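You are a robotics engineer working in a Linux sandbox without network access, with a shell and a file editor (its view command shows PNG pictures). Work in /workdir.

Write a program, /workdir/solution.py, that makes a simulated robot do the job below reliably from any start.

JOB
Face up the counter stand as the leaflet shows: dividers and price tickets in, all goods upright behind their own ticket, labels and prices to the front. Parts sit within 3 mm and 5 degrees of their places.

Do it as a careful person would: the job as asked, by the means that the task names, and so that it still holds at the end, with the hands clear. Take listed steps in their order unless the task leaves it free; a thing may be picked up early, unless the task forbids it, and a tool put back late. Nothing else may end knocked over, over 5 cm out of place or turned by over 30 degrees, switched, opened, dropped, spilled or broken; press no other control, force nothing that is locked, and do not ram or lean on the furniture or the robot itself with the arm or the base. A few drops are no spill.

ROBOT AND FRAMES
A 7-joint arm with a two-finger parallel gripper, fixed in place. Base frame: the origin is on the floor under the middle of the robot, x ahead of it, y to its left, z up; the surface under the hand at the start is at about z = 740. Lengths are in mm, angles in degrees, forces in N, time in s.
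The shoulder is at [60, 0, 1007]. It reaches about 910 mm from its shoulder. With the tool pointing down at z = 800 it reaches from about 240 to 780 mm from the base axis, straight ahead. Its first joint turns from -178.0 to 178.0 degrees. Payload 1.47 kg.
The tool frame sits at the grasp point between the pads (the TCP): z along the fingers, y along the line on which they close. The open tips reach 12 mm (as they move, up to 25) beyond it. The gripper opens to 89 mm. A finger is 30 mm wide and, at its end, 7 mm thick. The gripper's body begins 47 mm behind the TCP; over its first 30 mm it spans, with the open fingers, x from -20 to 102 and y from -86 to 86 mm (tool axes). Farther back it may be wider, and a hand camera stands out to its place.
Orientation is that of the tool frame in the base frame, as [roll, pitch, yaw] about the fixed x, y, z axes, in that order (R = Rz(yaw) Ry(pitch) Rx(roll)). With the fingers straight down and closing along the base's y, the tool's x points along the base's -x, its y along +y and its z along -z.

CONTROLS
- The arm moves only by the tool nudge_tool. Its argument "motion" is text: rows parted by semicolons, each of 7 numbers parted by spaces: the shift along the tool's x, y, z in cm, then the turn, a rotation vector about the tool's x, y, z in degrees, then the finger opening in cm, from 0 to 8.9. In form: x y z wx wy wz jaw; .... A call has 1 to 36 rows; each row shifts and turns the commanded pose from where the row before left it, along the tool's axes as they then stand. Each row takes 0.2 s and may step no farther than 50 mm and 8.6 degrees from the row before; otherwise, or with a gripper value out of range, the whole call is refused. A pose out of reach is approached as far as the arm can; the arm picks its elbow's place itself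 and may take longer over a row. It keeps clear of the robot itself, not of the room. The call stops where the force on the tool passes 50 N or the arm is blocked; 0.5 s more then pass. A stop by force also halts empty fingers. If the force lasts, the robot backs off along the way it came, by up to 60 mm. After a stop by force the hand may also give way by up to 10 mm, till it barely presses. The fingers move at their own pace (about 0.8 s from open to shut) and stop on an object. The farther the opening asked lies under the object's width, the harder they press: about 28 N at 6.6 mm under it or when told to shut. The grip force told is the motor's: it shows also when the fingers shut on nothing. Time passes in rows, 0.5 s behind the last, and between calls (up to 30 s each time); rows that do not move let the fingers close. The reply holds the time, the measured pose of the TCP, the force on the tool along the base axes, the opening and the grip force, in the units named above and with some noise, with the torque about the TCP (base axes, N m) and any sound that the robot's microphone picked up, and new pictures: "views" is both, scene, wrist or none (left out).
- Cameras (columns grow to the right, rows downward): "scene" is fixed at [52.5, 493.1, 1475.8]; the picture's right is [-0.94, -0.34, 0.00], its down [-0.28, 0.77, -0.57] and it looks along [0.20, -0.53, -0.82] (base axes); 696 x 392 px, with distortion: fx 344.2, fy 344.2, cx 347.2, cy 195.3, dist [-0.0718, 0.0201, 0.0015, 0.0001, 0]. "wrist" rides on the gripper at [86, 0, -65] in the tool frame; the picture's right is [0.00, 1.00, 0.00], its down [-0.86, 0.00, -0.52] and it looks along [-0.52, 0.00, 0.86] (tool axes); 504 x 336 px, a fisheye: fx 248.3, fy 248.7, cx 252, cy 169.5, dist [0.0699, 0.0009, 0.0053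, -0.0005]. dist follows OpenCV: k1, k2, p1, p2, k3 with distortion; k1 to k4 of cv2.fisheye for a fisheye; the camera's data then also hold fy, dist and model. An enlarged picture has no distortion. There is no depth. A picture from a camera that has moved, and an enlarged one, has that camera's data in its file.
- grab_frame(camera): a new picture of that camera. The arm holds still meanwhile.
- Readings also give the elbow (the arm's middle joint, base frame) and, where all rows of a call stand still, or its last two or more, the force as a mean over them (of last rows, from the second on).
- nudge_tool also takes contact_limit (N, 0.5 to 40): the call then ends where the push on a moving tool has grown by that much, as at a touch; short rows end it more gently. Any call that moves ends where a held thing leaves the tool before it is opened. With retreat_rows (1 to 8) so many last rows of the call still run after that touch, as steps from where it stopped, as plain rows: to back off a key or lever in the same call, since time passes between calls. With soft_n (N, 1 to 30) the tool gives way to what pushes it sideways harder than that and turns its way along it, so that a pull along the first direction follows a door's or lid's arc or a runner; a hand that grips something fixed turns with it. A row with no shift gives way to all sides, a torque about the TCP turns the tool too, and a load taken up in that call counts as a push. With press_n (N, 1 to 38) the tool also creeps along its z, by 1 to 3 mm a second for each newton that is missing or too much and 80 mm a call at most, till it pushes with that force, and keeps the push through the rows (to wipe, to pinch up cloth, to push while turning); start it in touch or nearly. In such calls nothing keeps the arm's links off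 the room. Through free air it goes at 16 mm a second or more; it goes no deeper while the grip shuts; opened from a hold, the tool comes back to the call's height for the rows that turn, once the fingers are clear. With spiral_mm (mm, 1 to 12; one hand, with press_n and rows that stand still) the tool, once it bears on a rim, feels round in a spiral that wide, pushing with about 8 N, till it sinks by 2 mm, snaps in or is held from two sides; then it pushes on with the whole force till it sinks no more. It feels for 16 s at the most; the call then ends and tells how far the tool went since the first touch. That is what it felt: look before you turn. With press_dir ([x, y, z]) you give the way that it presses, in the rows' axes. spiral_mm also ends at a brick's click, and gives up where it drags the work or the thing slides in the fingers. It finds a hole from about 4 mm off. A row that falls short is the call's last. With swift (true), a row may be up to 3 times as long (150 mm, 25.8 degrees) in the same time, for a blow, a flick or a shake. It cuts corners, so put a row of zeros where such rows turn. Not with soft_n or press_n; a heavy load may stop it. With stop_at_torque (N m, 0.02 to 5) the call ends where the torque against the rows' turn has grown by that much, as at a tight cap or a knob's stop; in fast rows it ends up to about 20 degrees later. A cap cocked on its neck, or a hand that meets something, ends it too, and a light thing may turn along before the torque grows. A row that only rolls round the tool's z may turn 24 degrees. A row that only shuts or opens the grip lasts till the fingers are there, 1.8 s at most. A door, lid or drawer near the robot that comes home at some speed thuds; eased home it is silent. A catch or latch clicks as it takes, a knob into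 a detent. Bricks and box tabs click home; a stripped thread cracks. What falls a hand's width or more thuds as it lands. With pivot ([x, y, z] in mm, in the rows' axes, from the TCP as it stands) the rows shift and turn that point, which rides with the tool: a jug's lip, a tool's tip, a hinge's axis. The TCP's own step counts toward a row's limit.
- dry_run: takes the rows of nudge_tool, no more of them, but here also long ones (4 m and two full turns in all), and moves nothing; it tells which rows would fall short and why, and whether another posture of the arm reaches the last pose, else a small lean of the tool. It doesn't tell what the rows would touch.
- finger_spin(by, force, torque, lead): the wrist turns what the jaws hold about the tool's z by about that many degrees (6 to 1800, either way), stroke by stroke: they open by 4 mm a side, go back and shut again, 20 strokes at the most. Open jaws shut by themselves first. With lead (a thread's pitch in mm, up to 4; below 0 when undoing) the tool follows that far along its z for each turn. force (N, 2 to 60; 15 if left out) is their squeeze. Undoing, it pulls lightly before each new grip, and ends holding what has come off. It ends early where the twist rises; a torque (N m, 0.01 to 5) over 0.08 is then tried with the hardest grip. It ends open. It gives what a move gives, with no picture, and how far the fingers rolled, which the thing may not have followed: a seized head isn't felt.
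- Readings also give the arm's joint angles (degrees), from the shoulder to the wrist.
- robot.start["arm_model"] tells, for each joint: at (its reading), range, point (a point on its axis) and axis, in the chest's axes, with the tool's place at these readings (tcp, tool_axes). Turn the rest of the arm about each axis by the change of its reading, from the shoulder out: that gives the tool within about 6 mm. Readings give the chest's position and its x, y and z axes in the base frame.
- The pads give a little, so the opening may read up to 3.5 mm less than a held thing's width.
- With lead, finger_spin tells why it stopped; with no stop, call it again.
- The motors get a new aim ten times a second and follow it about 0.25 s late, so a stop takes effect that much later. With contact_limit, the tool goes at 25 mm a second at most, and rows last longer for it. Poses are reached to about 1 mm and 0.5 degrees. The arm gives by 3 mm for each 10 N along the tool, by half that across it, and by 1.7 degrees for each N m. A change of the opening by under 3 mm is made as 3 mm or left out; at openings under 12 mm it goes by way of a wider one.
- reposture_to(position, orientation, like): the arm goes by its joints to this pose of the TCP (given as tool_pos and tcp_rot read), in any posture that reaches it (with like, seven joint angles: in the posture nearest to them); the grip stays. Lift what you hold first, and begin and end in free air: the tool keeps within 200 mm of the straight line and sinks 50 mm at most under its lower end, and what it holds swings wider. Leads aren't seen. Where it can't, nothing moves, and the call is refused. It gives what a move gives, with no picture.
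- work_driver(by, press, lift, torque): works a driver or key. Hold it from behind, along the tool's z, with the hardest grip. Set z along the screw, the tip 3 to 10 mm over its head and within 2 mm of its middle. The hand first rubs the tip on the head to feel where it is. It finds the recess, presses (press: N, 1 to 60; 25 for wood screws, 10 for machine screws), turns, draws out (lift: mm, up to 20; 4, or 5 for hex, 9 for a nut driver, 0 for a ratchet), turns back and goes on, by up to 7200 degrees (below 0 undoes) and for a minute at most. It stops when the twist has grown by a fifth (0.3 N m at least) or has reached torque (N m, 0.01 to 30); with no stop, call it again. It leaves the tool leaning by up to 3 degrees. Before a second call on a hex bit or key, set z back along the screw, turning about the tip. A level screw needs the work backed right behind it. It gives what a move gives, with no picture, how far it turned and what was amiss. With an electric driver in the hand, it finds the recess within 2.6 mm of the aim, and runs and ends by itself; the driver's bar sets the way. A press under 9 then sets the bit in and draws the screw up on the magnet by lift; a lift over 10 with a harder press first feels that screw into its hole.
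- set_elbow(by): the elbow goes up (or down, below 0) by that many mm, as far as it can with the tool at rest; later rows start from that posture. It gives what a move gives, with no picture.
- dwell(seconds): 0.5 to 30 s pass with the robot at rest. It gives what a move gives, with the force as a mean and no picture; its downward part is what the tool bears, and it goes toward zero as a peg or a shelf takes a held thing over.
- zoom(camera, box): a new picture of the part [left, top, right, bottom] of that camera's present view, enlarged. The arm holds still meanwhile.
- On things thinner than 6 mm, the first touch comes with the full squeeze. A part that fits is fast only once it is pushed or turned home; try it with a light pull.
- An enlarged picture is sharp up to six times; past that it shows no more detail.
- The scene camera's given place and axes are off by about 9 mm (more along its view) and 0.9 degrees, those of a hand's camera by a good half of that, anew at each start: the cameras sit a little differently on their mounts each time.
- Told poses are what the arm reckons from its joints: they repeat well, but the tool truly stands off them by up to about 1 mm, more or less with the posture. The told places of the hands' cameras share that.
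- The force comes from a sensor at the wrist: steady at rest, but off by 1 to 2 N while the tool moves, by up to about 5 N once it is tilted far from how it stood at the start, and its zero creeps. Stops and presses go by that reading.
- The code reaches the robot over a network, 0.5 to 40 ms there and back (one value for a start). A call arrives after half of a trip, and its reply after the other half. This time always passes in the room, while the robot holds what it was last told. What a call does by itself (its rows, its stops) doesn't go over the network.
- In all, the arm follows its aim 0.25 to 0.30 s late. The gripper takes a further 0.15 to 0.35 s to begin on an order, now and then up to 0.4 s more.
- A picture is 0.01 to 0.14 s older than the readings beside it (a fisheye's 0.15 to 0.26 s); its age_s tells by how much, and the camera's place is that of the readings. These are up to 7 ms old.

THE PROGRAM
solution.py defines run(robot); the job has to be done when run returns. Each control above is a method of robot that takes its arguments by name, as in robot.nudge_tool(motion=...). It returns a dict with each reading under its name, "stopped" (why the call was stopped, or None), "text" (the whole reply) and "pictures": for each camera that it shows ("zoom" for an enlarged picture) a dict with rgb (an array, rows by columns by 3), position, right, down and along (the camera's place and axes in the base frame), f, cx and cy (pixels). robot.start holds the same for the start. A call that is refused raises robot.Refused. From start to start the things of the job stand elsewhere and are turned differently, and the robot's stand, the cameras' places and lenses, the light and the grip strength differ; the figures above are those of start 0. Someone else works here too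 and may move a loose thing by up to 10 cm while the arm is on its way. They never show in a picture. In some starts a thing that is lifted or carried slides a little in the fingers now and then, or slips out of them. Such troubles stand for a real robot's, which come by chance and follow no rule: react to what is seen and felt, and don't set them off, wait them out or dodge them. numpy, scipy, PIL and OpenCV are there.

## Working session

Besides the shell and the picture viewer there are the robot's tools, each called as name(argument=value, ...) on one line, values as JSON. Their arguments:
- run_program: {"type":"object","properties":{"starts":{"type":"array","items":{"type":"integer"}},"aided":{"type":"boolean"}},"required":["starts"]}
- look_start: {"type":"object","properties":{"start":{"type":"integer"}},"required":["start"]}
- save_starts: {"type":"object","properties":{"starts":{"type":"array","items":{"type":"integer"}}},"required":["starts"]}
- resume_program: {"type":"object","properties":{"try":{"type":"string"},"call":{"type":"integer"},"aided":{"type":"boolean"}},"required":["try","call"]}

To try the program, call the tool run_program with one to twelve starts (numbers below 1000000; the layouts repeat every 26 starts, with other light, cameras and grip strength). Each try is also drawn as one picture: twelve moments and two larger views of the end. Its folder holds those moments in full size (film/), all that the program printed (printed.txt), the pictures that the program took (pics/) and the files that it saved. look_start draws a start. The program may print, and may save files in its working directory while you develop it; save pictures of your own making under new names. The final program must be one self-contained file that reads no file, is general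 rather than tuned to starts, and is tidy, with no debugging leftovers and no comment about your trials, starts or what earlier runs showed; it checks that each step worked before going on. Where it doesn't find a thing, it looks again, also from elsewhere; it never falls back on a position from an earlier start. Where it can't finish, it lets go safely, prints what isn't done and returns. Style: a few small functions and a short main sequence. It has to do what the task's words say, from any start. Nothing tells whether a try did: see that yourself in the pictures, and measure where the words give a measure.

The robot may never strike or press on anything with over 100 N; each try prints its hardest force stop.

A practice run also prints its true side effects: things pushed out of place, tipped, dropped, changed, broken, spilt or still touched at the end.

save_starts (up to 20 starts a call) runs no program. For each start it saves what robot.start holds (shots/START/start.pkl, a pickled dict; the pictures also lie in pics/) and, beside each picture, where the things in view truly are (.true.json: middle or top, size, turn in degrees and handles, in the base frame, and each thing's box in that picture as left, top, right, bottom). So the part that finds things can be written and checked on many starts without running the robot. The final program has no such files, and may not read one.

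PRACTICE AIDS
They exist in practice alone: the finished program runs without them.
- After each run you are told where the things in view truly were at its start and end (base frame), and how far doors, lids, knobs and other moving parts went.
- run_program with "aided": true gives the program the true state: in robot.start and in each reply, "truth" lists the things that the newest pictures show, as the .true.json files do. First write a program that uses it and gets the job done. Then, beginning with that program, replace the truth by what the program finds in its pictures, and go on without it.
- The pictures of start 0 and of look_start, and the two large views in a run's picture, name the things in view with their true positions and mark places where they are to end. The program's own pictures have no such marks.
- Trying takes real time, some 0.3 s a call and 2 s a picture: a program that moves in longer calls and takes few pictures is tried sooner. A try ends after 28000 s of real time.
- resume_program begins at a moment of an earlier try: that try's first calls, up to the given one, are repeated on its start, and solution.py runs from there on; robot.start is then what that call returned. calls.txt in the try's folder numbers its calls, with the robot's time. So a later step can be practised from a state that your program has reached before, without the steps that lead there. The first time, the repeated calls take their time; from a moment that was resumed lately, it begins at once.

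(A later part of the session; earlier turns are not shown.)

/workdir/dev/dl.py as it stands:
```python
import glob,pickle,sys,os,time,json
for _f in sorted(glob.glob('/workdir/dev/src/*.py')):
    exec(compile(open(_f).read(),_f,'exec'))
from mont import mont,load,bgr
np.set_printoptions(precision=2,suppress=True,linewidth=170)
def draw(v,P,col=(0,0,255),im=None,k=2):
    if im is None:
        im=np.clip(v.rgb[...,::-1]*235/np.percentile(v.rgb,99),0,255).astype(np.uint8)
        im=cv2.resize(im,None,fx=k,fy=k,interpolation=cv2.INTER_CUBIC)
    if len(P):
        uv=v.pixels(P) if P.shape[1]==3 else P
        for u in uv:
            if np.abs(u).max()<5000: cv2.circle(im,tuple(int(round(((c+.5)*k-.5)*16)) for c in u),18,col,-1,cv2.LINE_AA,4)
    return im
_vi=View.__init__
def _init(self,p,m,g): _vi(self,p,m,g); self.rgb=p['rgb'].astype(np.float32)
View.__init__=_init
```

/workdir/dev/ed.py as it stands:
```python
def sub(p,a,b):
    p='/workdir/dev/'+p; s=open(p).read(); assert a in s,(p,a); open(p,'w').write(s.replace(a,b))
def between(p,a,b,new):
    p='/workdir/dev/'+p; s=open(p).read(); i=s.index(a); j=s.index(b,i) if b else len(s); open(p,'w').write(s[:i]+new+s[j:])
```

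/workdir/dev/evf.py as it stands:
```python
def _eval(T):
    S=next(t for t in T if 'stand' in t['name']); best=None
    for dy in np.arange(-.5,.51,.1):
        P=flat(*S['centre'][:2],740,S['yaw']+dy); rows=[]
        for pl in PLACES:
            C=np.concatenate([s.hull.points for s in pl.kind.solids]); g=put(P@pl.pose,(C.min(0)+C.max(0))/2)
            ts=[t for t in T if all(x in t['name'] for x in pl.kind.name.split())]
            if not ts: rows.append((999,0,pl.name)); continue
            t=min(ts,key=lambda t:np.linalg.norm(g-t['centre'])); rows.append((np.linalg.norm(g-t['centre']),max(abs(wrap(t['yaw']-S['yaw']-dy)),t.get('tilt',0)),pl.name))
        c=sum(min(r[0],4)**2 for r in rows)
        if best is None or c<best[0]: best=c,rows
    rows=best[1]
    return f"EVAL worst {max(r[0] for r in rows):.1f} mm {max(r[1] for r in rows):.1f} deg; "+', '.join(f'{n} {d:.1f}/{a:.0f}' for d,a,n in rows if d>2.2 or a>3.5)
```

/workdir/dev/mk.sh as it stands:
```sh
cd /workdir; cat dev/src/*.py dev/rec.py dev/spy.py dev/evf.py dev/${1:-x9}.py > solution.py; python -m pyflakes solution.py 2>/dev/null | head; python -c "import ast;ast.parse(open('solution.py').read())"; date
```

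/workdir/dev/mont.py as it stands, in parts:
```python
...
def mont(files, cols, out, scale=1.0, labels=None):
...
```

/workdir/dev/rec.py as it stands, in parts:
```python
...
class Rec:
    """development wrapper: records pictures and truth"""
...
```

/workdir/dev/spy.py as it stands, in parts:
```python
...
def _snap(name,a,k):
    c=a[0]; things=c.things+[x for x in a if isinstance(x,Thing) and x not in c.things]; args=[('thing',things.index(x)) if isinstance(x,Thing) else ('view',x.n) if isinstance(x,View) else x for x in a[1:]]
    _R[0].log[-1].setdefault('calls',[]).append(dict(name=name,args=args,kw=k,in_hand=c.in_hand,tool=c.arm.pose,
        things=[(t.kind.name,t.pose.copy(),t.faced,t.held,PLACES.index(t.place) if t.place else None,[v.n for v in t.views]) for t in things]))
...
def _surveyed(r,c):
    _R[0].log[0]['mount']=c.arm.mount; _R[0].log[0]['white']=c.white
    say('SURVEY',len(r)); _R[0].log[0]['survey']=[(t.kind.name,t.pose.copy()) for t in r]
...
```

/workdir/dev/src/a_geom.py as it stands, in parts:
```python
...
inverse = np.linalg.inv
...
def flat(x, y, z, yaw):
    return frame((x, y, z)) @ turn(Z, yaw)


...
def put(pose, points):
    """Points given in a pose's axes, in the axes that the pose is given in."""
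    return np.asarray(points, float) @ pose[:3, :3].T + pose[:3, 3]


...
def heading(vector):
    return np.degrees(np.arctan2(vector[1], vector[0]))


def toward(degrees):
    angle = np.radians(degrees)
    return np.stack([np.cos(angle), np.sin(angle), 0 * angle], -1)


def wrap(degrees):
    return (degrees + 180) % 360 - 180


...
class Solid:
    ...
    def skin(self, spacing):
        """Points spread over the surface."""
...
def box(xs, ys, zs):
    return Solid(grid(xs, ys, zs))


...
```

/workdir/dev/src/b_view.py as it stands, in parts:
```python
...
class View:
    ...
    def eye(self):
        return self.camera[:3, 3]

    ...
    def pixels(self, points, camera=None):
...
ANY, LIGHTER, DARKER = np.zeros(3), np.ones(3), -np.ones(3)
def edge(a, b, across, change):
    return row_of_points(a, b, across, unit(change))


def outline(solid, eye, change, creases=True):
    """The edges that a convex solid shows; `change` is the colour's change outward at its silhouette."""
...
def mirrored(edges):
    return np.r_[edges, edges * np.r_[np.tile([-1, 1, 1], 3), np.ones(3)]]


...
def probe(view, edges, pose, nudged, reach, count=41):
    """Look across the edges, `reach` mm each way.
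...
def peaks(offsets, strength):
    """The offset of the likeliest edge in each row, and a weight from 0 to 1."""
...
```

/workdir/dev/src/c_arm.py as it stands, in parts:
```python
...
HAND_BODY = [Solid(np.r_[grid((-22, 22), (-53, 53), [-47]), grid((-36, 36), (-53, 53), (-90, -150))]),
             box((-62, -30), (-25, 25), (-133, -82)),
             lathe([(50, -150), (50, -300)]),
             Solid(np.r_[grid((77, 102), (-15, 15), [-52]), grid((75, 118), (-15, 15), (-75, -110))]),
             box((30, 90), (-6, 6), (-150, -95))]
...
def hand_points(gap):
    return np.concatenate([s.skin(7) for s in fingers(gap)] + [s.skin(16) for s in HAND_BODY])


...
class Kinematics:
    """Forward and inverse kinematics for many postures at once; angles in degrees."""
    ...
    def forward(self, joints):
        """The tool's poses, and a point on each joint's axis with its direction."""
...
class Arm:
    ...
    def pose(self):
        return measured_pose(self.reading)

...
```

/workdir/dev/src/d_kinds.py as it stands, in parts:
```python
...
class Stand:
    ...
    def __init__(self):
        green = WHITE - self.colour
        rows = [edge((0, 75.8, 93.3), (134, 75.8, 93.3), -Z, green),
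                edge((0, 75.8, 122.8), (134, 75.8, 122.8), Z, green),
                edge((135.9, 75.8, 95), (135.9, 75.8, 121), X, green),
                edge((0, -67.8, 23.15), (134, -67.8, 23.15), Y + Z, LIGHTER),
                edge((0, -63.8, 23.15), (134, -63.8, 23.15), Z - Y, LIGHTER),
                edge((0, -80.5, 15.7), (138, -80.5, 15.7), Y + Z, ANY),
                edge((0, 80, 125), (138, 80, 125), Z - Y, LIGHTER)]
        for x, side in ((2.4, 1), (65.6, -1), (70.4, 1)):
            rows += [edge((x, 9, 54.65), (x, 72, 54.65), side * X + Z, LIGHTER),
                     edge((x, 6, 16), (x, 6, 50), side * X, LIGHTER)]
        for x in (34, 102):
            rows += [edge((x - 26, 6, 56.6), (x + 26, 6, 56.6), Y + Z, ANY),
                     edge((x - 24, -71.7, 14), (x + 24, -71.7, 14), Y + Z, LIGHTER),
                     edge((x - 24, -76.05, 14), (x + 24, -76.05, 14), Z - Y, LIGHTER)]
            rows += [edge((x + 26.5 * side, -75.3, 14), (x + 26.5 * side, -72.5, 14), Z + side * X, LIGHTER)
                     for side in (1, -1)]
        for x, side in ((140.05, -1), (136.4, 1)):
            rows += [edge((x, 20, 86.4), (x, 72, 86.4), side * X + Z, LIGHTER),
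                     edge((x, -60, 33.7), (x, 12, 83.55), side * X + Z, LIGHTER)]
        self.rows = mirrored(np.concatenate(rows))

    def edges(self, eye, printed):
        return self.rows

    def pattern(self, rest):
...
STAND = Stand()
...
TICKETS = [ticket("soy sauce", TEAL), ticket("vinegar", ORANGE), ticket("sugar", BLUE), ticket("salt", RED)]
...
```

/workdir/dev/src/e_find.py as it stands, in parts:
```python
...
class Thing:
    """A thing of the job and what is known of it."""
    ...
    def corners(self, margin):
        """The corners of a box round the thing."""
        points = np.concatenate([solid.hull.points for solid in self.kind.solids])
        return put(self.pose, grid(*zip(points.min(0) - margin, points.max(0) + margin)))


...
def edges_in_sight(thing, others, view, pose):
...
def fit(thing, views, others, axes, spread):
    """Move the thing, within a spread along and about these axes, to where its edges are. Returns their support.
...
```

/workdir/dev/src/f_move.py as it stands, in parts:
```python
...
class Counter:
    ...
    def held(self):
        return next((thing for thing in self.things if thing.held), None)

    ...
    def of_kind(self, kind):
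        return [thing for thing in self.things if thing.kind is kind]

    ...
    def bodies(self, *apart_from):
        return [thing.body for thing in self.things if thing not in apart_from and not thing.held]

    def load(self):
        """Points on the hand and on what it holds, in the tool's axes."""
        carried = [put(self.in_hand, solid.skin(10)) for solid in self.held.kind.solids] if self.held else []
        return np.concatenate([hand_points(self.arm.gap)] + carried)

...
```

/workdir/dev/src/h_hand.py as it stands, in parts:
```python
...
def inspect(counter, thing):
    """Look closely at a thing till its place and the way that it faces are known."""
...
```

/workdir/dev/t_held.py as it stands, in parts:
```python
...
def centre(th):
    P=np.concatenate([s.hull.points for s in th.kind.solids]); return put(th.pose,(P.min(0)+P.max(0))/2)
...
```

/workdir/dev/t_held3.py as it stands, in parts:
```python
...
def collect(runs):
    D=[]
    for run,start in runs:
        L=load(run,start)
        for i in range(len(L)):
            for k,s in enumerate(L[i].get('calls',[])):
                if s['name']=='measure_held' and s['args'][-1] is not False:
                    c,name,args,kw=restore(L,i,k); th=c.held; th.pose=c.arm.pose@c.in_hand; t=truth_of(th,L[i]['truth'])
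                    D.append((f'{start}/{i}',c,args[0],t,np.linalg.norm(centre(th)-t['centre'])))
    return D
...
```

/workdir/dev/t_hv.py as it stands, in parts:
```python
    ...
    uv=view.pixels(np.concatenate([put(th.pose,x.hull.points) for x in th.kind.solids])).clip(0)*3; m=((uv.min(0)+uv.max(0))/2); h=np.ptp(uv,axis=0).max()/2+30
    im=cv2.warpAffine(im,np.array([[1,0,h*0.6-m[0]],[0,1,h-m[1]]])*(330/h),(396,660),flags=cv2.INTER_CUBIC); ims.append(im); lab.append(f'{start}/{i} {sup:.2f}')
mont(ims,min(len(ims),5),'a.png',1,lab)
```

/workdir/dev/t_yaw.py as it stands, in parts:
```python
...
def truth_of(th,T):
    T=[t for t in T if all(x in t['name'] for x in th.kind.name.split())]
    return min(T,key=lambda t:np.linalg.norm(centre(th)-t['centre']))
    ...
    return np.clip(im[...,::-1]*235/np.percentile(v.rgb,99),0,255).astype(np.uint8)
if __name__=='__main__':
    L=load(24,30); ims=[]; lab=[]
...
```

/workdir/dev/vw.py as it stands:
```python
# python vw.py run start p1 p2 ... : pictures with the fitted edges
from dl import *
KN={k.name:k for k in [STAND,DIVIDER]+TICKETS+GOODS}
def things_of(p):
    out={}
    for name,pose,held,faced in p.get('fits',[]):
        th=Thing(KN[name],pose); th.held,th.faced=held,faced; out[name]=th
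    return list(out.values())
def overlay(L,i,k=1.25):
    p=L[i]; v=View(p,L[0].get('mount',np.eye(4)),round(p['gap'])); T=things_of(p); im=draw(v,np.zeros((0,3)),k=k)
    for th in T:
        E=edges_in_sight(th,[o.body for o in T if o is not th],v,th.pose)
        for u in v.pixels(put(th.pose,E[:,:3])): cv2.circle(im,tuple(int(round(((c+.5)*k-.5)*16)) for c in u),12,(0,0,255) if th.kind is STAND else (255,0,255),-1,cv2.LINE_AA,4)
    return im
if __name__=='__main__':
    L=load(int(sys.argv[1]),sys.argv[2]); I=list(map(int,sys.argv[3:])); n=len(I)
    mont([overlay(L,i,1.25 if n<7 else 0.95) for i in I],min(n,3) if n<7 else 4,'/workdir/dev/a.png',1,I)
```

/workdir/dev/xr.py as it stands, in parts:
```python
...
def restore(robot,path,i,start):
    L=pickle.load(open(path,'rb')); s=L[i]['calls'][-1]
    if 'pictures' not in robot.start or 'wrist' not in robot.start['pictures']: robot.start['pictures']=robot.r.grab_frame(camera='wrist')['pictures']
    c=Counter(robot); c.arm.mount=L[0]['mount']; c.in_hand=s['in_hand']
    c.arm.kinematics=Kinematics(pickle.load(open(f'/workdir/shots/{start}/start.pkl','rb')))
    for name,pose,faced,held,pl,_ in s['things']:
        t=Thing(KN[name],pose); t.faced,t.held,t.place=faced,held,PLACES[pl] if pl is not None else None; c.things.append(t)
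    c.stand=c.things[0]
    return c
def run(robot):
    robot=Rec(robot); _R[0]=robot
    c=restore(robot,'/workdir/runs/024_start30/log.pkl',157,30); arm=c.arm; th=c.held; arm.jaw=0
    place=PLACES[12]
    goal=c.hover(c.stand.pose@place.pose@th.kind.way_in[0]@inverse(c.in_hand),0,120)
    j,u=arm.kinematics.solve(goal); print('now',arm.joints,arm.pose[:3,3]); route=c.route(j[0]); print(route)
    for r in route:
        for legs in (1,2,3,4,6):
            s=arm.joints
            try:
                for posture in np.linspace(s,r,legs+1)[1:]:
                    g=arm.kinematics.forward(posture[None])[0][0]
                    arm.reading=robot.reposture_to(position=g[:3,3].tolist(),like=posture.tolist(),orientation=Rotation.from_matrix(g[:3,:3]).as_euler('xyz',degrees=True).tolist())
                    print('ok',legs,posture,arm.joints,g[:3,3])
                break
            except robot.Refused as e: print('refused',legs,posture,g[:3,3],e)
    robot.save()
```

```bash
cd /workdir/dev; python - <<'E'
from ed import *
between('xr.py','def run(robot):',None,'')
sub('xr.py','''    c.arm.kinematics=Kinematics(pickle.load(open(f'/workdir/shots/{start}/start.pkl','rb')))''','''    c.arm.kinematics=Kinematics(L[0].get('start') or pickle.load(open(f'/workdir/shots/{start}/start.pkl','rb'))); c.white=L[0].get('white',c.white)
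    c.spots=list(s.get('spots',[])); robot.log[0].update({k:L[0][k] for k in ('mount','white','start') if k in L[0]})''')
sub('xr.py','''    c.stand=c.things[0]
''','''    c.stand=c.things[0]
    if c.held: c.arm.jaw=0; c.held.taken_from=s.get('taken_from')
''')
sub('spy.py','''in_hand=c.in_hand,tool=c.arm.pose,''','''in_hand=c.in_hand,tool=c.arm.pose,joints=c.arm.joints,spots=list(c.spots),taken_from=c.held and (c.held.taken_from[0],None),''')
sub('spy.py','''_R[0].log[0]['white']=c.white''','''_R[0].log[0]['white']=c.white; _R[0].log[0]['start']={k:v for k,v in _R[0].start.items() if k!='pictures'}''')
E
sed -i 's#dev/evf.py dev#dev/evf.py dev/xr.py dev#' mk.sh
cat > xa.py <<'E'
def run(robot):
    robot=Rec(robot); _R[0]=robot
    c=restore(robot,'/workdir/runs/032_start60/log.pkl',54,60); arm=c.arm
    f=robot.r.reposture_to
    def g(**k):
        try: r=f(**k); print('ok',np.array(k['like']),np.array(r['joint angles']),np.array(k['position'])); return r
        except robot.Refused as e: print('NO',np.array(k['like']),np.array(k['position'])); raise
    robot.r.reposture_to=g
    print(arm.joints,arm.kinematics.limits.T)
    try: inspect(c,c.of_kind(TICKETS[2])[0])
    except Trouble as t: print(t)
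E
sh mk.sh xa
```

```text
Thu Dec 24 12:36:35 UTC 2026
```

resume_program(try="032_start60", call=237, aided=true)

```text
start 60: the program ran to its end; ended at 369 s after 10 calls; force stops 0; side effects: none; picture: runs/034_start60/film.png
truly, at the start (base frame, mm): counter stand middle [516.0, 193.0, 802.0], turned -85.0 degrees; lane divider middle [299.0, 267.0, 787.0], turned -2.0 degrees; lane divider middle [335.0, 265.0, 787.0], turned -2.0 degrees; lane divider middle [371.0, 264.0, 787.0], turned -2.0 degrees; soy sauce price ticket middle [359.0, 73.0, 764.0], turned -92.0 degrees; small soy sauce bottle middle [370.0, 500.0, 767.0], turned 0.0 degrees; small soy sauce bottle middle [473.0, -143.0, 819.0], turned 68.0 degrees; vinegar price ticket middle [301.0, 148.0, 764.0], turned -92.0 degrees; small vinegar bottle middle [470.0, 505.0, 819.0], turned -165.0 degrees; small vinegar bottle middle [370.0, -120.0, 767.0], turned -180.0 degrees; sugar price ticket middle [299.0, 74.0, 764.0], turned -92.0 degrees; small sugar jar middle [470.0, 421.0, 795.0], turned -30.0 degrees; small sugar jar middle [470.0, -41.0, 795.0], turned 130.0 degrees; salt price ticket middle [361.0, 147.0, 764.0], turned -92.0 degrees; small salt jar middle [470.0, 589.0, 795.0], turned 40.0 degrees; small salt jar middle [461.0, -282.0, 791.0], turned -147.0 degrees
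truly, at the end (base frame, mm): counter stand middle [516.0, 193.0, 802.0], turned -85.0 degrees; lane divider middle [528.0, 125.0, 794.0], turned -85.0 degrees; lane divider middle [522.0, 193.0, 794.0], turned -84.0 degrees; lane divider middle [515.0, 262.0, 794.0], turned -85.0 degrees; soy sauce price ticket middle [433.0, 287.0, 765.0], turned -85.0 degrees; small soy sauce bottle middle [370.0, 500.0, 767.0], turned 0.0 degrees; small soy sauce bottle middle [473.0, -143.0, 819.0], turned 68.0 degrees; vinegar price ticket middle [440.0, 220.0, 765.0], turned -85.0 degrees; small vinegar bottle middle [470.0, 505.0, 819.0], turned -165.0 degrees; small vinegar bottle middle [370.0, -120.0, 767.0], turned -180.0 degrees; sugar price ticket middle [299.0, 74.0, 764.0], turned -92.0 degrees; small sugar jar middle [470.0, 421.0, 795.0], turned -30.0 degrees; small sugar jar middle [470.0, -41.0, 795.0], turned 130.0 degrees; salt price ticket middle [361.0, 147.0, 764.0], turned -92.0 degrees; small salt jar middle [470.0, 589.0, 795.0], turned 40.0 degrees; small salt jar middle [461.0, -282.0, 791.0], turned -147.0 degrees
[  40.9  -29.7   -0.8  154.5  -15.7   41.2 -134.7] [[-175. -116. -175.   -3. -175.  -95. -175.]
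 [ 175.  118.  175.  181.  175.  178.  175.]]
ok [  41.1  -30.3   -0.8  153.9  -15.4   42.4 -135. ] [  41.1  -30.4   -0.9  153.9  -15.4   42.5 -135.1] [354.1 212.1 943.7]
ok [ 26.9 -40.7   5.5 156.5  -5.1  52.2 -63.2] [ 27.1 -40.7   5.3 156.6  -5.3  52.1 -63.1] [339.7 149.9 959.1]
ok [ 12.7 -50.9  11.9 159.1   5.2  61.9   8.7] [ 12.8 -50.8  11.7 159.1   5.1  61.8   8.7] [312.6 103.6 965. ]
ok [ -1.5 -61.2  18.3 161.7  15.4  71.6  80.6] [ -2.  -61.1  18.5 161.5  15.7  71.8  80.2] [281.6  74.9 962. ]
NO [-15.7 -71.4  24.7 164.3  25.7  81.3 152.5] [255.6  61.2 951.4]
ok [ -6.6 -64.5  20.6 162.4  19.   75.  104.3] [ -6.9 -64.8  20.8 162.4  19.2  75.1 104.1] [272.2  68.8 959.7]
NO [-11.1 -68.   22.6 163.4  22.4  78.1 128.4] [263.4  64.5 955.9]
ok [ -9.1 -66.5  21.8 162.9  20.8  76.7 116.2] [ -9.6 -66.7  21.9 162.9  21.2  76.8 115.5] [267.7  66.2 958.3]
NO [-11.3 -68.1  22.8 163.4  22.5  78.2 128.3] [263.4  64.3 956.2]
the arm refused a move: it found no way there; nothing moved
```

```bash
cd /workdir/dev; cat > t_self.py <<'E'
from dl import *
K=Kinematics(pickle.load(open('/workdir/shots/60/start.pkl','rb')))
J=np.array([[-1.5,-61.2,18.3,161.7,15.4,71.6,80.6],[-6.6,-64.5,20.6,162.4,19,75,104.3],[-9.1,-66.5,21.8,162.9,20.8,76.7,116.2],[-11.1,-68,22.6,163.4,22.4,78.1,128.4],[-15.7,-71.4,24.7,164.3,25.7,81.3,152.5]])
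P,pts,ax=K.forward(J); print(K.points)
for p,q in zip(P,pts):
    H=put(p,hand_points(89)); r=np.hypot(*(H[:,:2]-K.shoulder[:2]).T); i=r.argmin()
    cam=put(p,HAND_BODY[3].skin(10))
    seg=lambda a,b:np.min([np.linalg.norm(cam-(a+(b-a)*t),axis=1).min() for t in np.linspace(0,1,30)])
    print(round(r.min()),H[i].round(),hand_points(89)[i].round(),'upper',round(seg(q[1],q[3])),'fore',round(seg(q[3],q[5])),q[3].round(),q[5].round())
E
python t_self.py
```

```text
[[  60.2     0.02 1007.1 ]
 [  60.2     0.02 1007.1 ]
 [  -6.24 -153.4  1247.7 ]
 [  34.15 -131.29 1273.  ]
 [ 311.57   82.42 1298.3 ]
 [ 311.57   82.42 1298.3 ]
 [ 368.45  132.85 1201.3 ]]
135 [ 190.   39. 1035.] [ 15.  89. -83.] upper 218 fore 173 [-172.   23. 1192.] [ 176.   70. 1198.]
137 [ 174.   76. 1033.] [ 15.  89. -83.] upper 167 fore 159 [-179.   46. 1178.] [ 170.   69. 1197.]
130 [ 186.  -31. 1060.] [ 118.   15. -110.] upper 134 fore 153 [-183.   59. 1169.] [ 167.   68. 1196.]
102 [ 162.  -13. 1056.] [ 118.   15. -110.] upper 106 fore 147 [-185.   69. 1162.] [ 165.   67. 1195.]
78 [ 134.   25. 1051.] [ 118.    3. -110.] upper 82 fore 138 [-187.   92. 1146.] [ 161.   67. 1191.]
```

View /workdir/runs/034_start60/film.png

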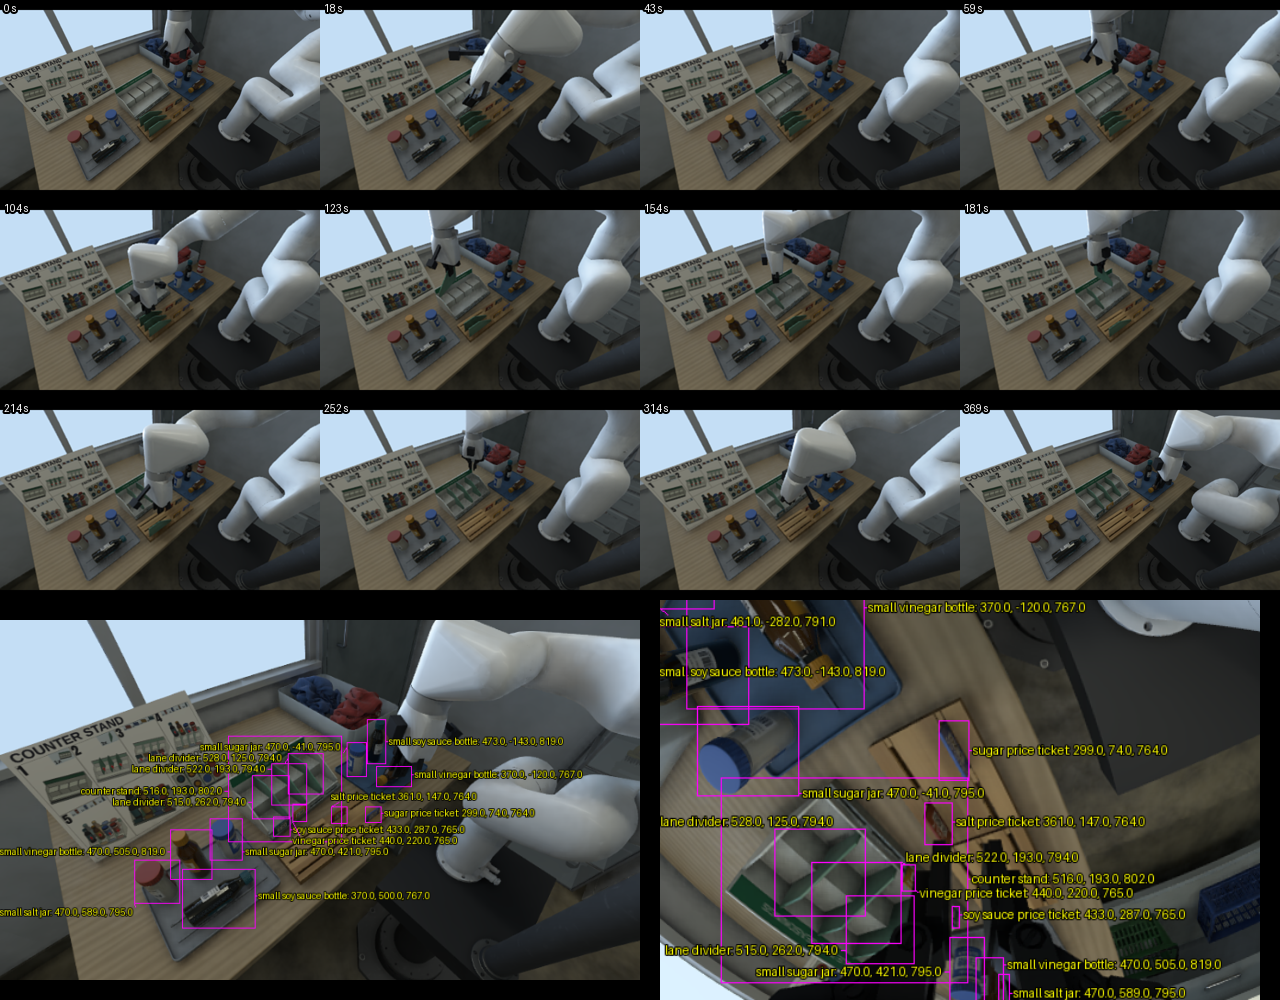

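```bash
cd /workdir/dev; grep -B9 -A1 -m1 "measure_stand the" ../runs/032_start53/log.txt | sed 's/  */ /g' | cut -c1-170; grep -E "p20[89] |p21[0-9] " ../runs/032_start53/log.txt | sed 's/  */ /g' | cut -c1-170; python vw.py 32 53 103 104 105 106 107 209
```

```text
 694 #466 p99 SITS back vinegar bottle True [-0.1 0.1 0.1 -0. 0. 0.2]
 701 #471 p100 measure soy sauce bottle True 0.88 err [-0.2 0.3 -0.7] yaw -125.0 tilt 0.0/0
 701 #471 p100 measure soy sauce bottle True 0.80 faced err [-0.2 0.4 -0.5] yaw 0.1 tilt 0.0/0
 701 #471 p100 PLAN back soy sauce bottle direct lean 0 side 120 tipz 120
 711 #478 p101 measure soy sauce bottle True 0.88 0.84 faced err [-0.2 0.7 -0.8] yaw 0.2 tilt 0.0/0
 716 #480 p101 lower 0.0 off [-0.1 0.1 0.4] [ 0.3 -0.2 -0.4] F [-0.2 -0.5 -0.1] 
 718 #482 p102 held 0.88 gap 29.7 slid [ 0.1 -0.2 -0.6 -0.2 0.2 0.2] err [-0.3 0.6 -0.6] yaw 0.4 tilt 0.1/0
 722 #485 p103 held 0.90 gap 29.7 slid [ 0.3 0.1 -1.2 -0.3 0.1 -0. ] err [ 0.4 0.5 -0. ] yaw 0.6 tilt 0.1/0
 731 #491 p104 held 0.84 gap 29.7 slid [ 0.2 -0.2 -2.1 -0.2 -0.1 0.1] err [-0.2 0. 1. ] yaw 0.1 tilt 0.5/0
 731 #491 p104 !! measure_stand the stand is not where it was 0.37
 731 #491 p104 !! leave the stand is not where it was 0.37
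 1452 #1102 p208 !! search_stand the stand is not where it was 0.16 0.17 0.19 0.20 0.38 0.33 0.40 0.38 0.41 0.28 0.28 0.22 0.00 0.30 0.56 0.17 0.31 0.14 0.32 0.08 0.25 0.
 1452 #1103 p209 held 0.40 gap 29.7 slid [-9. 0.1 6.5 0.4 -0.6 -0.2] err [-7.3 13.9 15.6] yaw 4.5 tilt 46.4/17
 1466 #1109 p209 lower 9.7 off [-1.1 0. -9.7] [ 0.1 -0.1 -0.1] F [ 0.1 -0.8 -2.1] stopped in row 11: the force on the tool changed by as much 
 1469 #1111 p209 PUT_BACK None
 1477 #1117 p210 measure sugar jar True 0.78 err [-0.8 0.5 -0.7] yaw -91.0 tilt 0.0/0
 1477 #1117 p210 measure sugar jar True 0.85 faced err [-0.6 0.5 -0.5] yaw -0.0 tilt 0.0/0
 1477 #1117 p210 PLAN front sugar jar direct lean 0 side -90 tipz 72
 1488 #1124 p211 measure sugar jar True 0.79 0.75 faced err [-0.8 0.4 -0.7] yaw 0.3 tilt 0.0/0
 1493 #1126 p211 lower 0.0 off [-0.6 0.1 -0. ] [ 0. 0.1 -0.2] F [ 0. -0.9 -0.1] 
 1496 #1128 p212 held 0.83 gap 50.8 slid [ 0.2 0.1 0.2 0.1 0.2 -0.1] err [-0. 0.2 -0.5] yaw -0.4 tilt 0.1/0
 1499 #1131 p213 held 0.83 gap 50.8 slid [ 0.4 0.5 0.4 -0.1 0.1 -0. ] err [-0.1 0.1 -0.3] yaw -0.5 tilt 0.1/0
 1509 #1138 p214 held 0.83 gap 50.4 slid [ 1. -0.1 2.1 0.2 0.1 -3.1] err [-0.3 -0.4 -0.9] yaw -1.8 tilt 0.3/0
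 1509 #1138 p214 stand 0.84 err [ 0.1 -0.2 0.1] yaw -0.7 tilt 0.1/0
 1517 #1140 p214 lower 0.0 off [ 0.8 -0.1 -0.2] [-0. -0. -0.2] F [ 0.1 -1. -1.4] 
 1517 #1141 p215 held 0.84 gap 50.4 slid [ 1.2 -0.2 1.2 0.1 -0.1 -3.7] err [-0.4 -1. 0.6] yaw -1.0 tilt 0.2/0
 1517 #1141 p215 stand 0.66 err [0.4 0. 0.1] yaw -0.7 tilt 0.1/0
 1521 #1143 p215 lower 0.0 off [-1. 0.7 -3.5] [0.1 0.2 0.1] F [-0.6 -2.2 4. ] 
 1527 #1147 p216 stand 0.90 err [ 0.9 -0.5 0.1] yaw -0.7 tilt 0.1/0
 1527 #1148 p217 measure sugar jar True 0.84 err [-0. -0.4 -0.5] yaw -2.7 tilt 0.1/0
 1527 #1148 p217 measure sugar jar True 0.90 faced err [-0. -0.6 -0.4] yaw 0.1 tilt 0.1/0
 1527 #1148 p217 SITS front sugar jar True [-0.6 1.3 0. 0. 0. 2.8]
 1535 #1154 p218 measure salt jar True 0.73 err [-0.3 0.3 -1.5] yaw -85.0 tilt 0.0/0
 1535 #1154 p218 measure salt jar True 0.82 faced err [-0.1 0.4 -1.2] yaw 0.2 tilt 0.0/0
 1535 #1154 p218 PLAN front salt jar direct lean 11 side -135 tipz 86
 1547 #1161 p219 measure salt jar True 0.88 0.83 faced err [ 0.1 0.5 -0.5] yaw -0.4 tilt 0.0/0
 1551 #1163 p219 lower 0.0 off [-0.2 1. 0.5] [-0.4 -0.1 0. ] F [-0.1 -1. 0.6] 
```

View /workdir/dev/a.png

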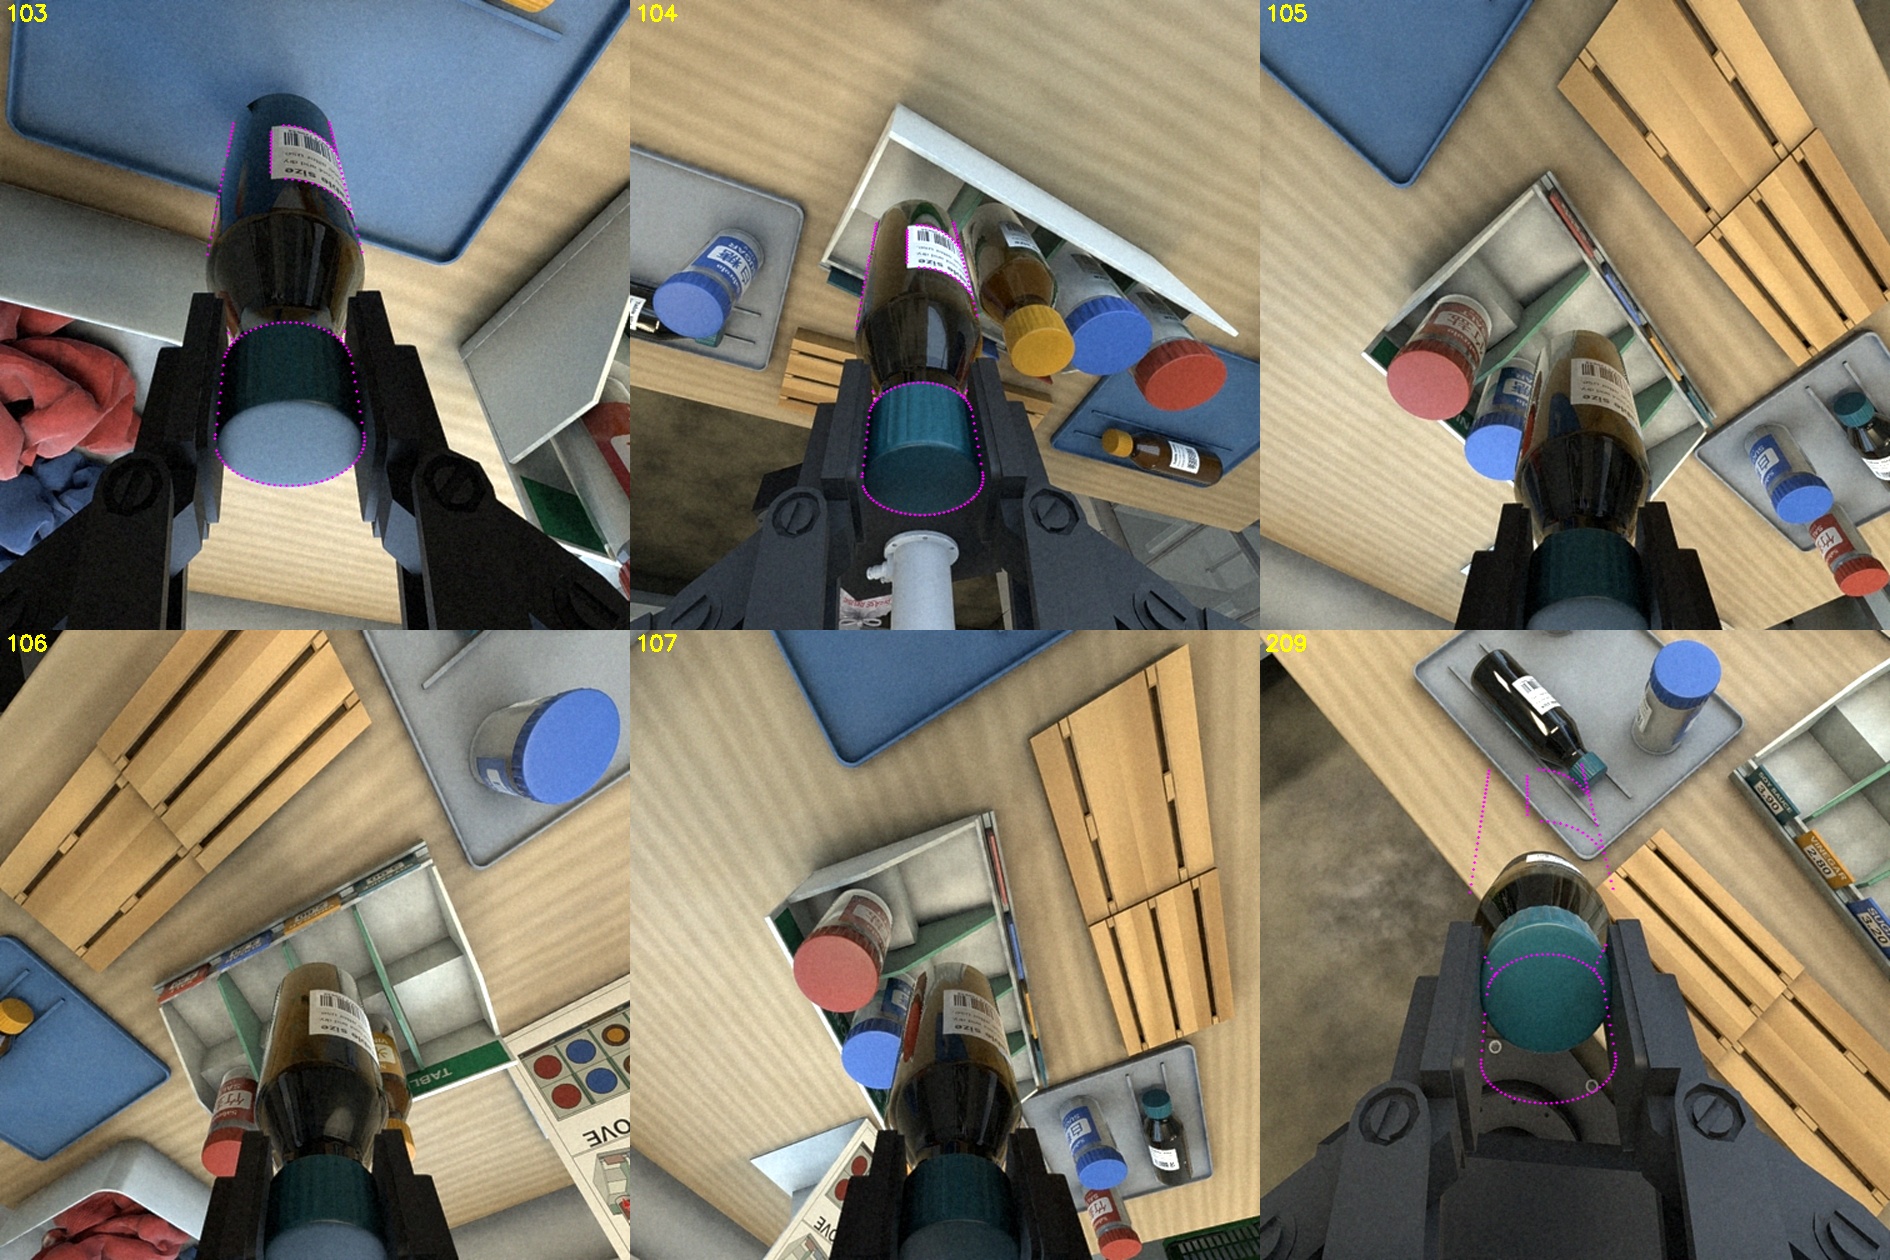

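```bash
cd /workdir/dev; cat > t_st.py <<'E'
from t_yaw import *
def collect(runs):
    D=[]
    for run,start in runs:
        L=load(run,start)
        for i in range(min(len(L),200)):
            for k,s in enumerate(L[i].get('calls',[])):
                if s['name']=='measure_stand':
                    c,name,args,kw=restore(L,i,k); t=truth_of(c.stand,L[i]['truth'])
                    if np.linalg.norm(centre(c.stand)-t['centre'])<4 and abs(wrap(heading(c.stand.pose[:3,0])-t['yaw']))<3: D.append((f'{start}/{i}',c,args[0],t))
    return D
def test(D,show=0.55):
    rng=np.random.default_rng(0); R=[]
    for lab,c,view,t in D:
        others=c.bodies(c.stand)+([c.held.body] if c.held else []); p=c.stand.pose
        seen=Thing(STAND,p@flat(*rng.uniform(-2,2,2),0,rng.uniform(-.5,.5))); s=fit(seen,[view],others,seen.pose,(5,5,.01,.01,.01,1.7))
        e=np.linalg.norm((centre(seen)-t['centre'])[:2]); eye=put(inverse(p),view.eye)
        seen=Thing(STAND,p@flat(*(rng.uniform(15,80)*toward(rng.uniform(0,360)))[:2],0,rng.uniform(-5,5))); f=fit(seen,[view],others,seen.pose,(5,5,.01,.01,.01,1.7))
        R.append((eye[1],s,e,f))
        if s<show or e>2: print(lab,eye.round(),f'{s:.2f} {e:.1f}',c.held and c.held.kind.name)
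    R=np.array(R)
    for a,b in ((-999,-60),(-60,20),(20,76),(76,999)):
        r=R[(R[:,0]>a)&(R[:,0]<=b)]; print(a,b,len(r),'support',np.percentile(r[:,1],(0,10,50)).round(2).tolist(),'err',np.percentile(r[:,2],(50,90,100)).round(2).tolist(),'false',np.percentile(r[:,3],(50,90,100)).round(2).tolist())
if __name__=='__main__': test(collect([(32,52),(32,53),(32,55),(32,60),(32,61),(32,62),(30,32)]))
E
export OMP_NUM_THREADS=1 OPENBLAS_NUM_THREADS=1; python t_st.py
```

```text
52/87 [ 16. 125. 238.] 0.48 1.2 sugar jar
52/94 [176.  84. 309.] 0.42 1.2 salt jar
52/110 [-19.  20. 358.] 0.54 2.0 soy sauce bottle
52/119 [ 14.  56. 200.] 0.97 2.7 sugar jar
52/126 [ 13.  56. 199.] 0.96 2.2 sugar jar
53/35 [ 67. 101. 211.] 0.50 0.3 divider
53/88 [166. 107. 306.] 0.52 0.9 salt jar
53/89 [166. 107. 236.] 0.52 0.9 salt jar
53/104 [-149.  119.  355.] 0.38 0.3 soy sauce bottle
55/18 [-66. -70. 285.] 0.95 2.2 divider
55/19 [-65. -69. 207.] 0.95 2.2 divider
55/20 [ 36. -47. 250.] 0.93 2.2 None
55/27 [ -4. 102. 208.] 0.54 1.3 divider
55/35 [ 66. 104. 209.] 0.51 1.0 divider
55/76 [  8. 128. 302.] 0.71 2.1 sugar jar
55/84 [165. 108. 303.] 0.53 1.7 salt jar
55/85 [165. 110. 233.] 0.51 1.4 salt jar
55/93 [-95.   2. 298.] 0.78 2.1 vinegar bottle
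55/102 [ -98. -118.  297.] 0.54 2.3 None
55/131 [ 26.  40. 346.] 0.83 2.0 vinegar bottle
55/132 [ 27.  40. 235.] 0.68 2.4 vinegar bottle
55/147 [ -98. -188.  252.] 0.95 2.2 None
60/35 [ 65. 101. 214.] 0.48 0.4 divider
60/76 [163. 106. 317.] 0.52 0.8 salt jar
60/77 [160. 108. 247.] 0.51 1.0 salt jar
61/149 [ 13. -73. 140.] 0.57 2.5 salt ticket
62/95 [161. 100. 302.] 0.51 1.0 salt jar
62/96 [158. 102. 233.] 0.46 1.0 salt jar
-999 -60 181 support [0.54, 0.68, 0.83] err [0.78, 1.63, 2.52] false [0.16, 0.33, 0.56]
-60 20 31 support [0.54, 0.71, 0.89] err [0.74, 1.75, 2.22] false [0.13, 0.2, 0.42]
20 76 45 support [0.57, 0.64, 0.82] err [0.85, 1.88, 2.68] false [0.18, 0.32, 0.45]
76 999 61 support [0.38, 0.51, 0.69] err [0.86, 1.44, 2.1] false [0.15, 0.34, 0.47]
```

```bash
cd /workdir/dev; cat > t_sv.py <<'E'
from t_yaw import *
ims=[]; lab=[]; cache={}
for run,start,i in eval(sys.argv[1]):
    L=cache.get((run,start)) or cache.setdefault((run,start),load(run,start))
    k=[s['name'] for s in L[i]['calls']].index('measure_stand'); c,name,(view,*rest),kw=restore(L,i,k); th=c.stand
    others=c.bodies(c.stand)+([c.held.body] if c.held else []); sup=fit(th,[view],others,th.pose,(3,3,.01,.01,.01,1))
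    E=edges_in_sight(th,others,view,th.pose); off,s,sh=probe(view,E,th.pose,np.array([th.pose]),0.8); miss,w=peaks(off,s); ok=(w>.25)&(abs(miss)<off[:,-1]*.5)
    im=draw(view,put(th.pose,E[ok,:3]),(0,255,0),k=3); draw(view,put(th.pose,E[~ok,:3]),(0,0,255),im,k=3)
    uv=view.pixels(th.corners(0)).clip(0,view.size)*3; m=((uv.min(0)+uv.max(0))/2); h=np.ptp(uv,axis=0).max()/2
    im=cv2.warpAffine(im,np.array([[1,0,h-m[0]],[0,1,h*.8-m[1]]])*(330/h),(660,528),flags=cv2.INTER_CUBIC); ims.append(im); lab.append(f'{start}/{i} {sup:.2f}')
mont(ims,min(len(ims),3),'a.png',1,lab)
E
python t_sv.py "[(32,52,87),(32,52,94),(32,53,104),(32,60,35),(32,62,96),(32,55,102)]"
```

```text
(no output)
```

View /workdir/dev/a.png

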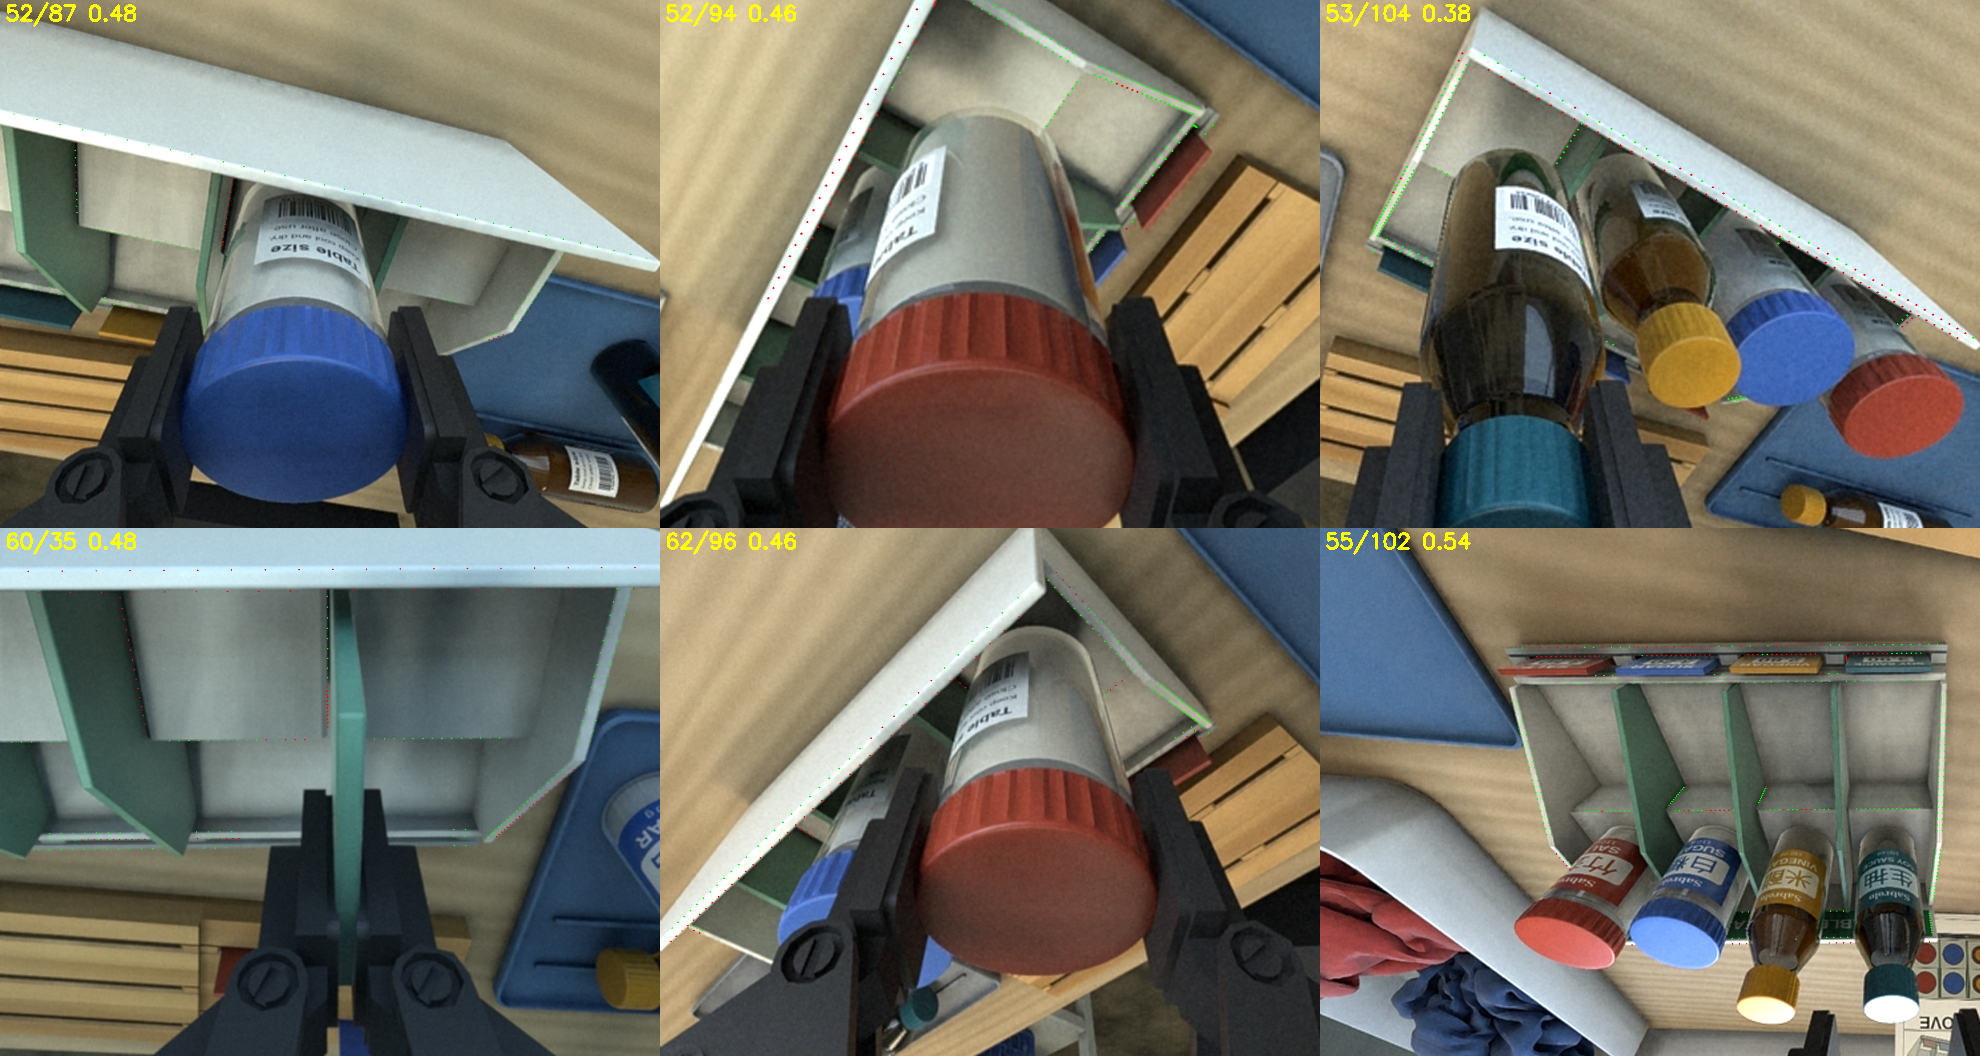

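```bash
cd /workdir/dev; python - <<'E'
from ed import *
sub('src/d_kinds.py','''        rows = [edge((0, 75.8, 93.3), (134, 75.8, 93.3), -Z, green),
                edge((0, 75.8, 122.8), (134, 75.8, 122.8), Z, green),
                edge((135.9, 75.8, 95), (135.9, 75.8, 121), X, green),
                edge((0, -67.8, 23.15), (134, -67.8, 23.15), Y + Z, LIGHTER),
                edge((0, -63.8, 23.15), (134, -63.8, 23.15), Z - Y, LIGHTER),
                edge((0, -80.5, 15.7), (138, -80.5, 15.7), Y + Z, ANY),
                edge((0, 80, 125), (138, 80, 125), Z - Y, LIGHTER)]
''','''        self.header = mirrored(np.r_[edge((0, 75.8, 93.3), (134, 75.8, 93.3), -Z, green),
                                     edge((0, 75.8, 122.8), (134, 75.8, 122.8), Z, green),
                                     edge((135.9, 75.8, 95), (135.9, 75.8, 121), X, green),
                                     edge((0, 80, 125), (138, 80, 125), Z - Y, LIGHTER)])
        self.wall = box((-140.1, 140.1), (75.9, 80.1), (0, 125))
        rows = [edge((0, -67.8, 23.15), (134, -67.8, 23.15), Y + Z, LIGHTER),
                edge((0, -63.8, 23.15), (134, -63.8, 23.15), Z - Y, LIGHTER),
                edge((0, -80.5, 15.7), (138, -80.5, 15.7), Y + Z, ANY)]
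''')
sub('src/d_kinds.py','''        return self.rows
''','''        return np.r_[self.rows, self.header if eye[1] < 60 else outline(self.wall, eye, ANY, False)]
''')
E
export OMP_NUM_THREADS=1 OPENBLAS_NUM_THREADS=1; python t_st.py
```

```text
52/87 [ 16. 125. 238.] 0.53 1.2 sugar jar
52/110 [-19.  20. 358.] 0.54 2.0 soy sauce bottle
52/119 [ 14.  56. 200.] 0.97 2.7 sugar jar
52/126 [ 13.  56. 199.] 0.96 2.2 sugar jar
55/18 [-66. -70. 285.] 0.95 2.2 divider
55/19 [-65. -69. 207.] 0.95 2.2 divider
55/20 [ 36. -47. 250.] 0.93 2.2 None
55/93 [-95.   2. 298.] 0.78 2.1 vinegar bottle
55/102 [ -98. -118.  297.] 0.54 2.3 None
55/131 [ 26.  40. 346.] 0.83 2.0 vinegar bottle
55/132 [ 27.  40. 235.] 0.68 2.4 vinegar bottle
55/147 [ -98. -188.  252.] 0.95 2.2 None
61/149 [ 13. -73. 140.] 0.57 2.5 salt ticket
-999 -60 181 support [0.54, 0.68, 0.83] err [0.78, 1.63, 2.52] false [0.16, 0.33, 0.56]
-60 20 31 support [0.54, 0.71, 0.89] err [0.74, 1.75, 2.22] false [0.12, 0.2, 0.42]
20 76 45 support [0.57, 0.64, 0.83] err [0.86, 1.88, 2.68] false [0.18, 0.33, 0.55]
76 999 61 support [0.53, 0.63, 0.78] err [0.86, 1.34, 1.62] false [0.16, 0.34, 0.55]
```

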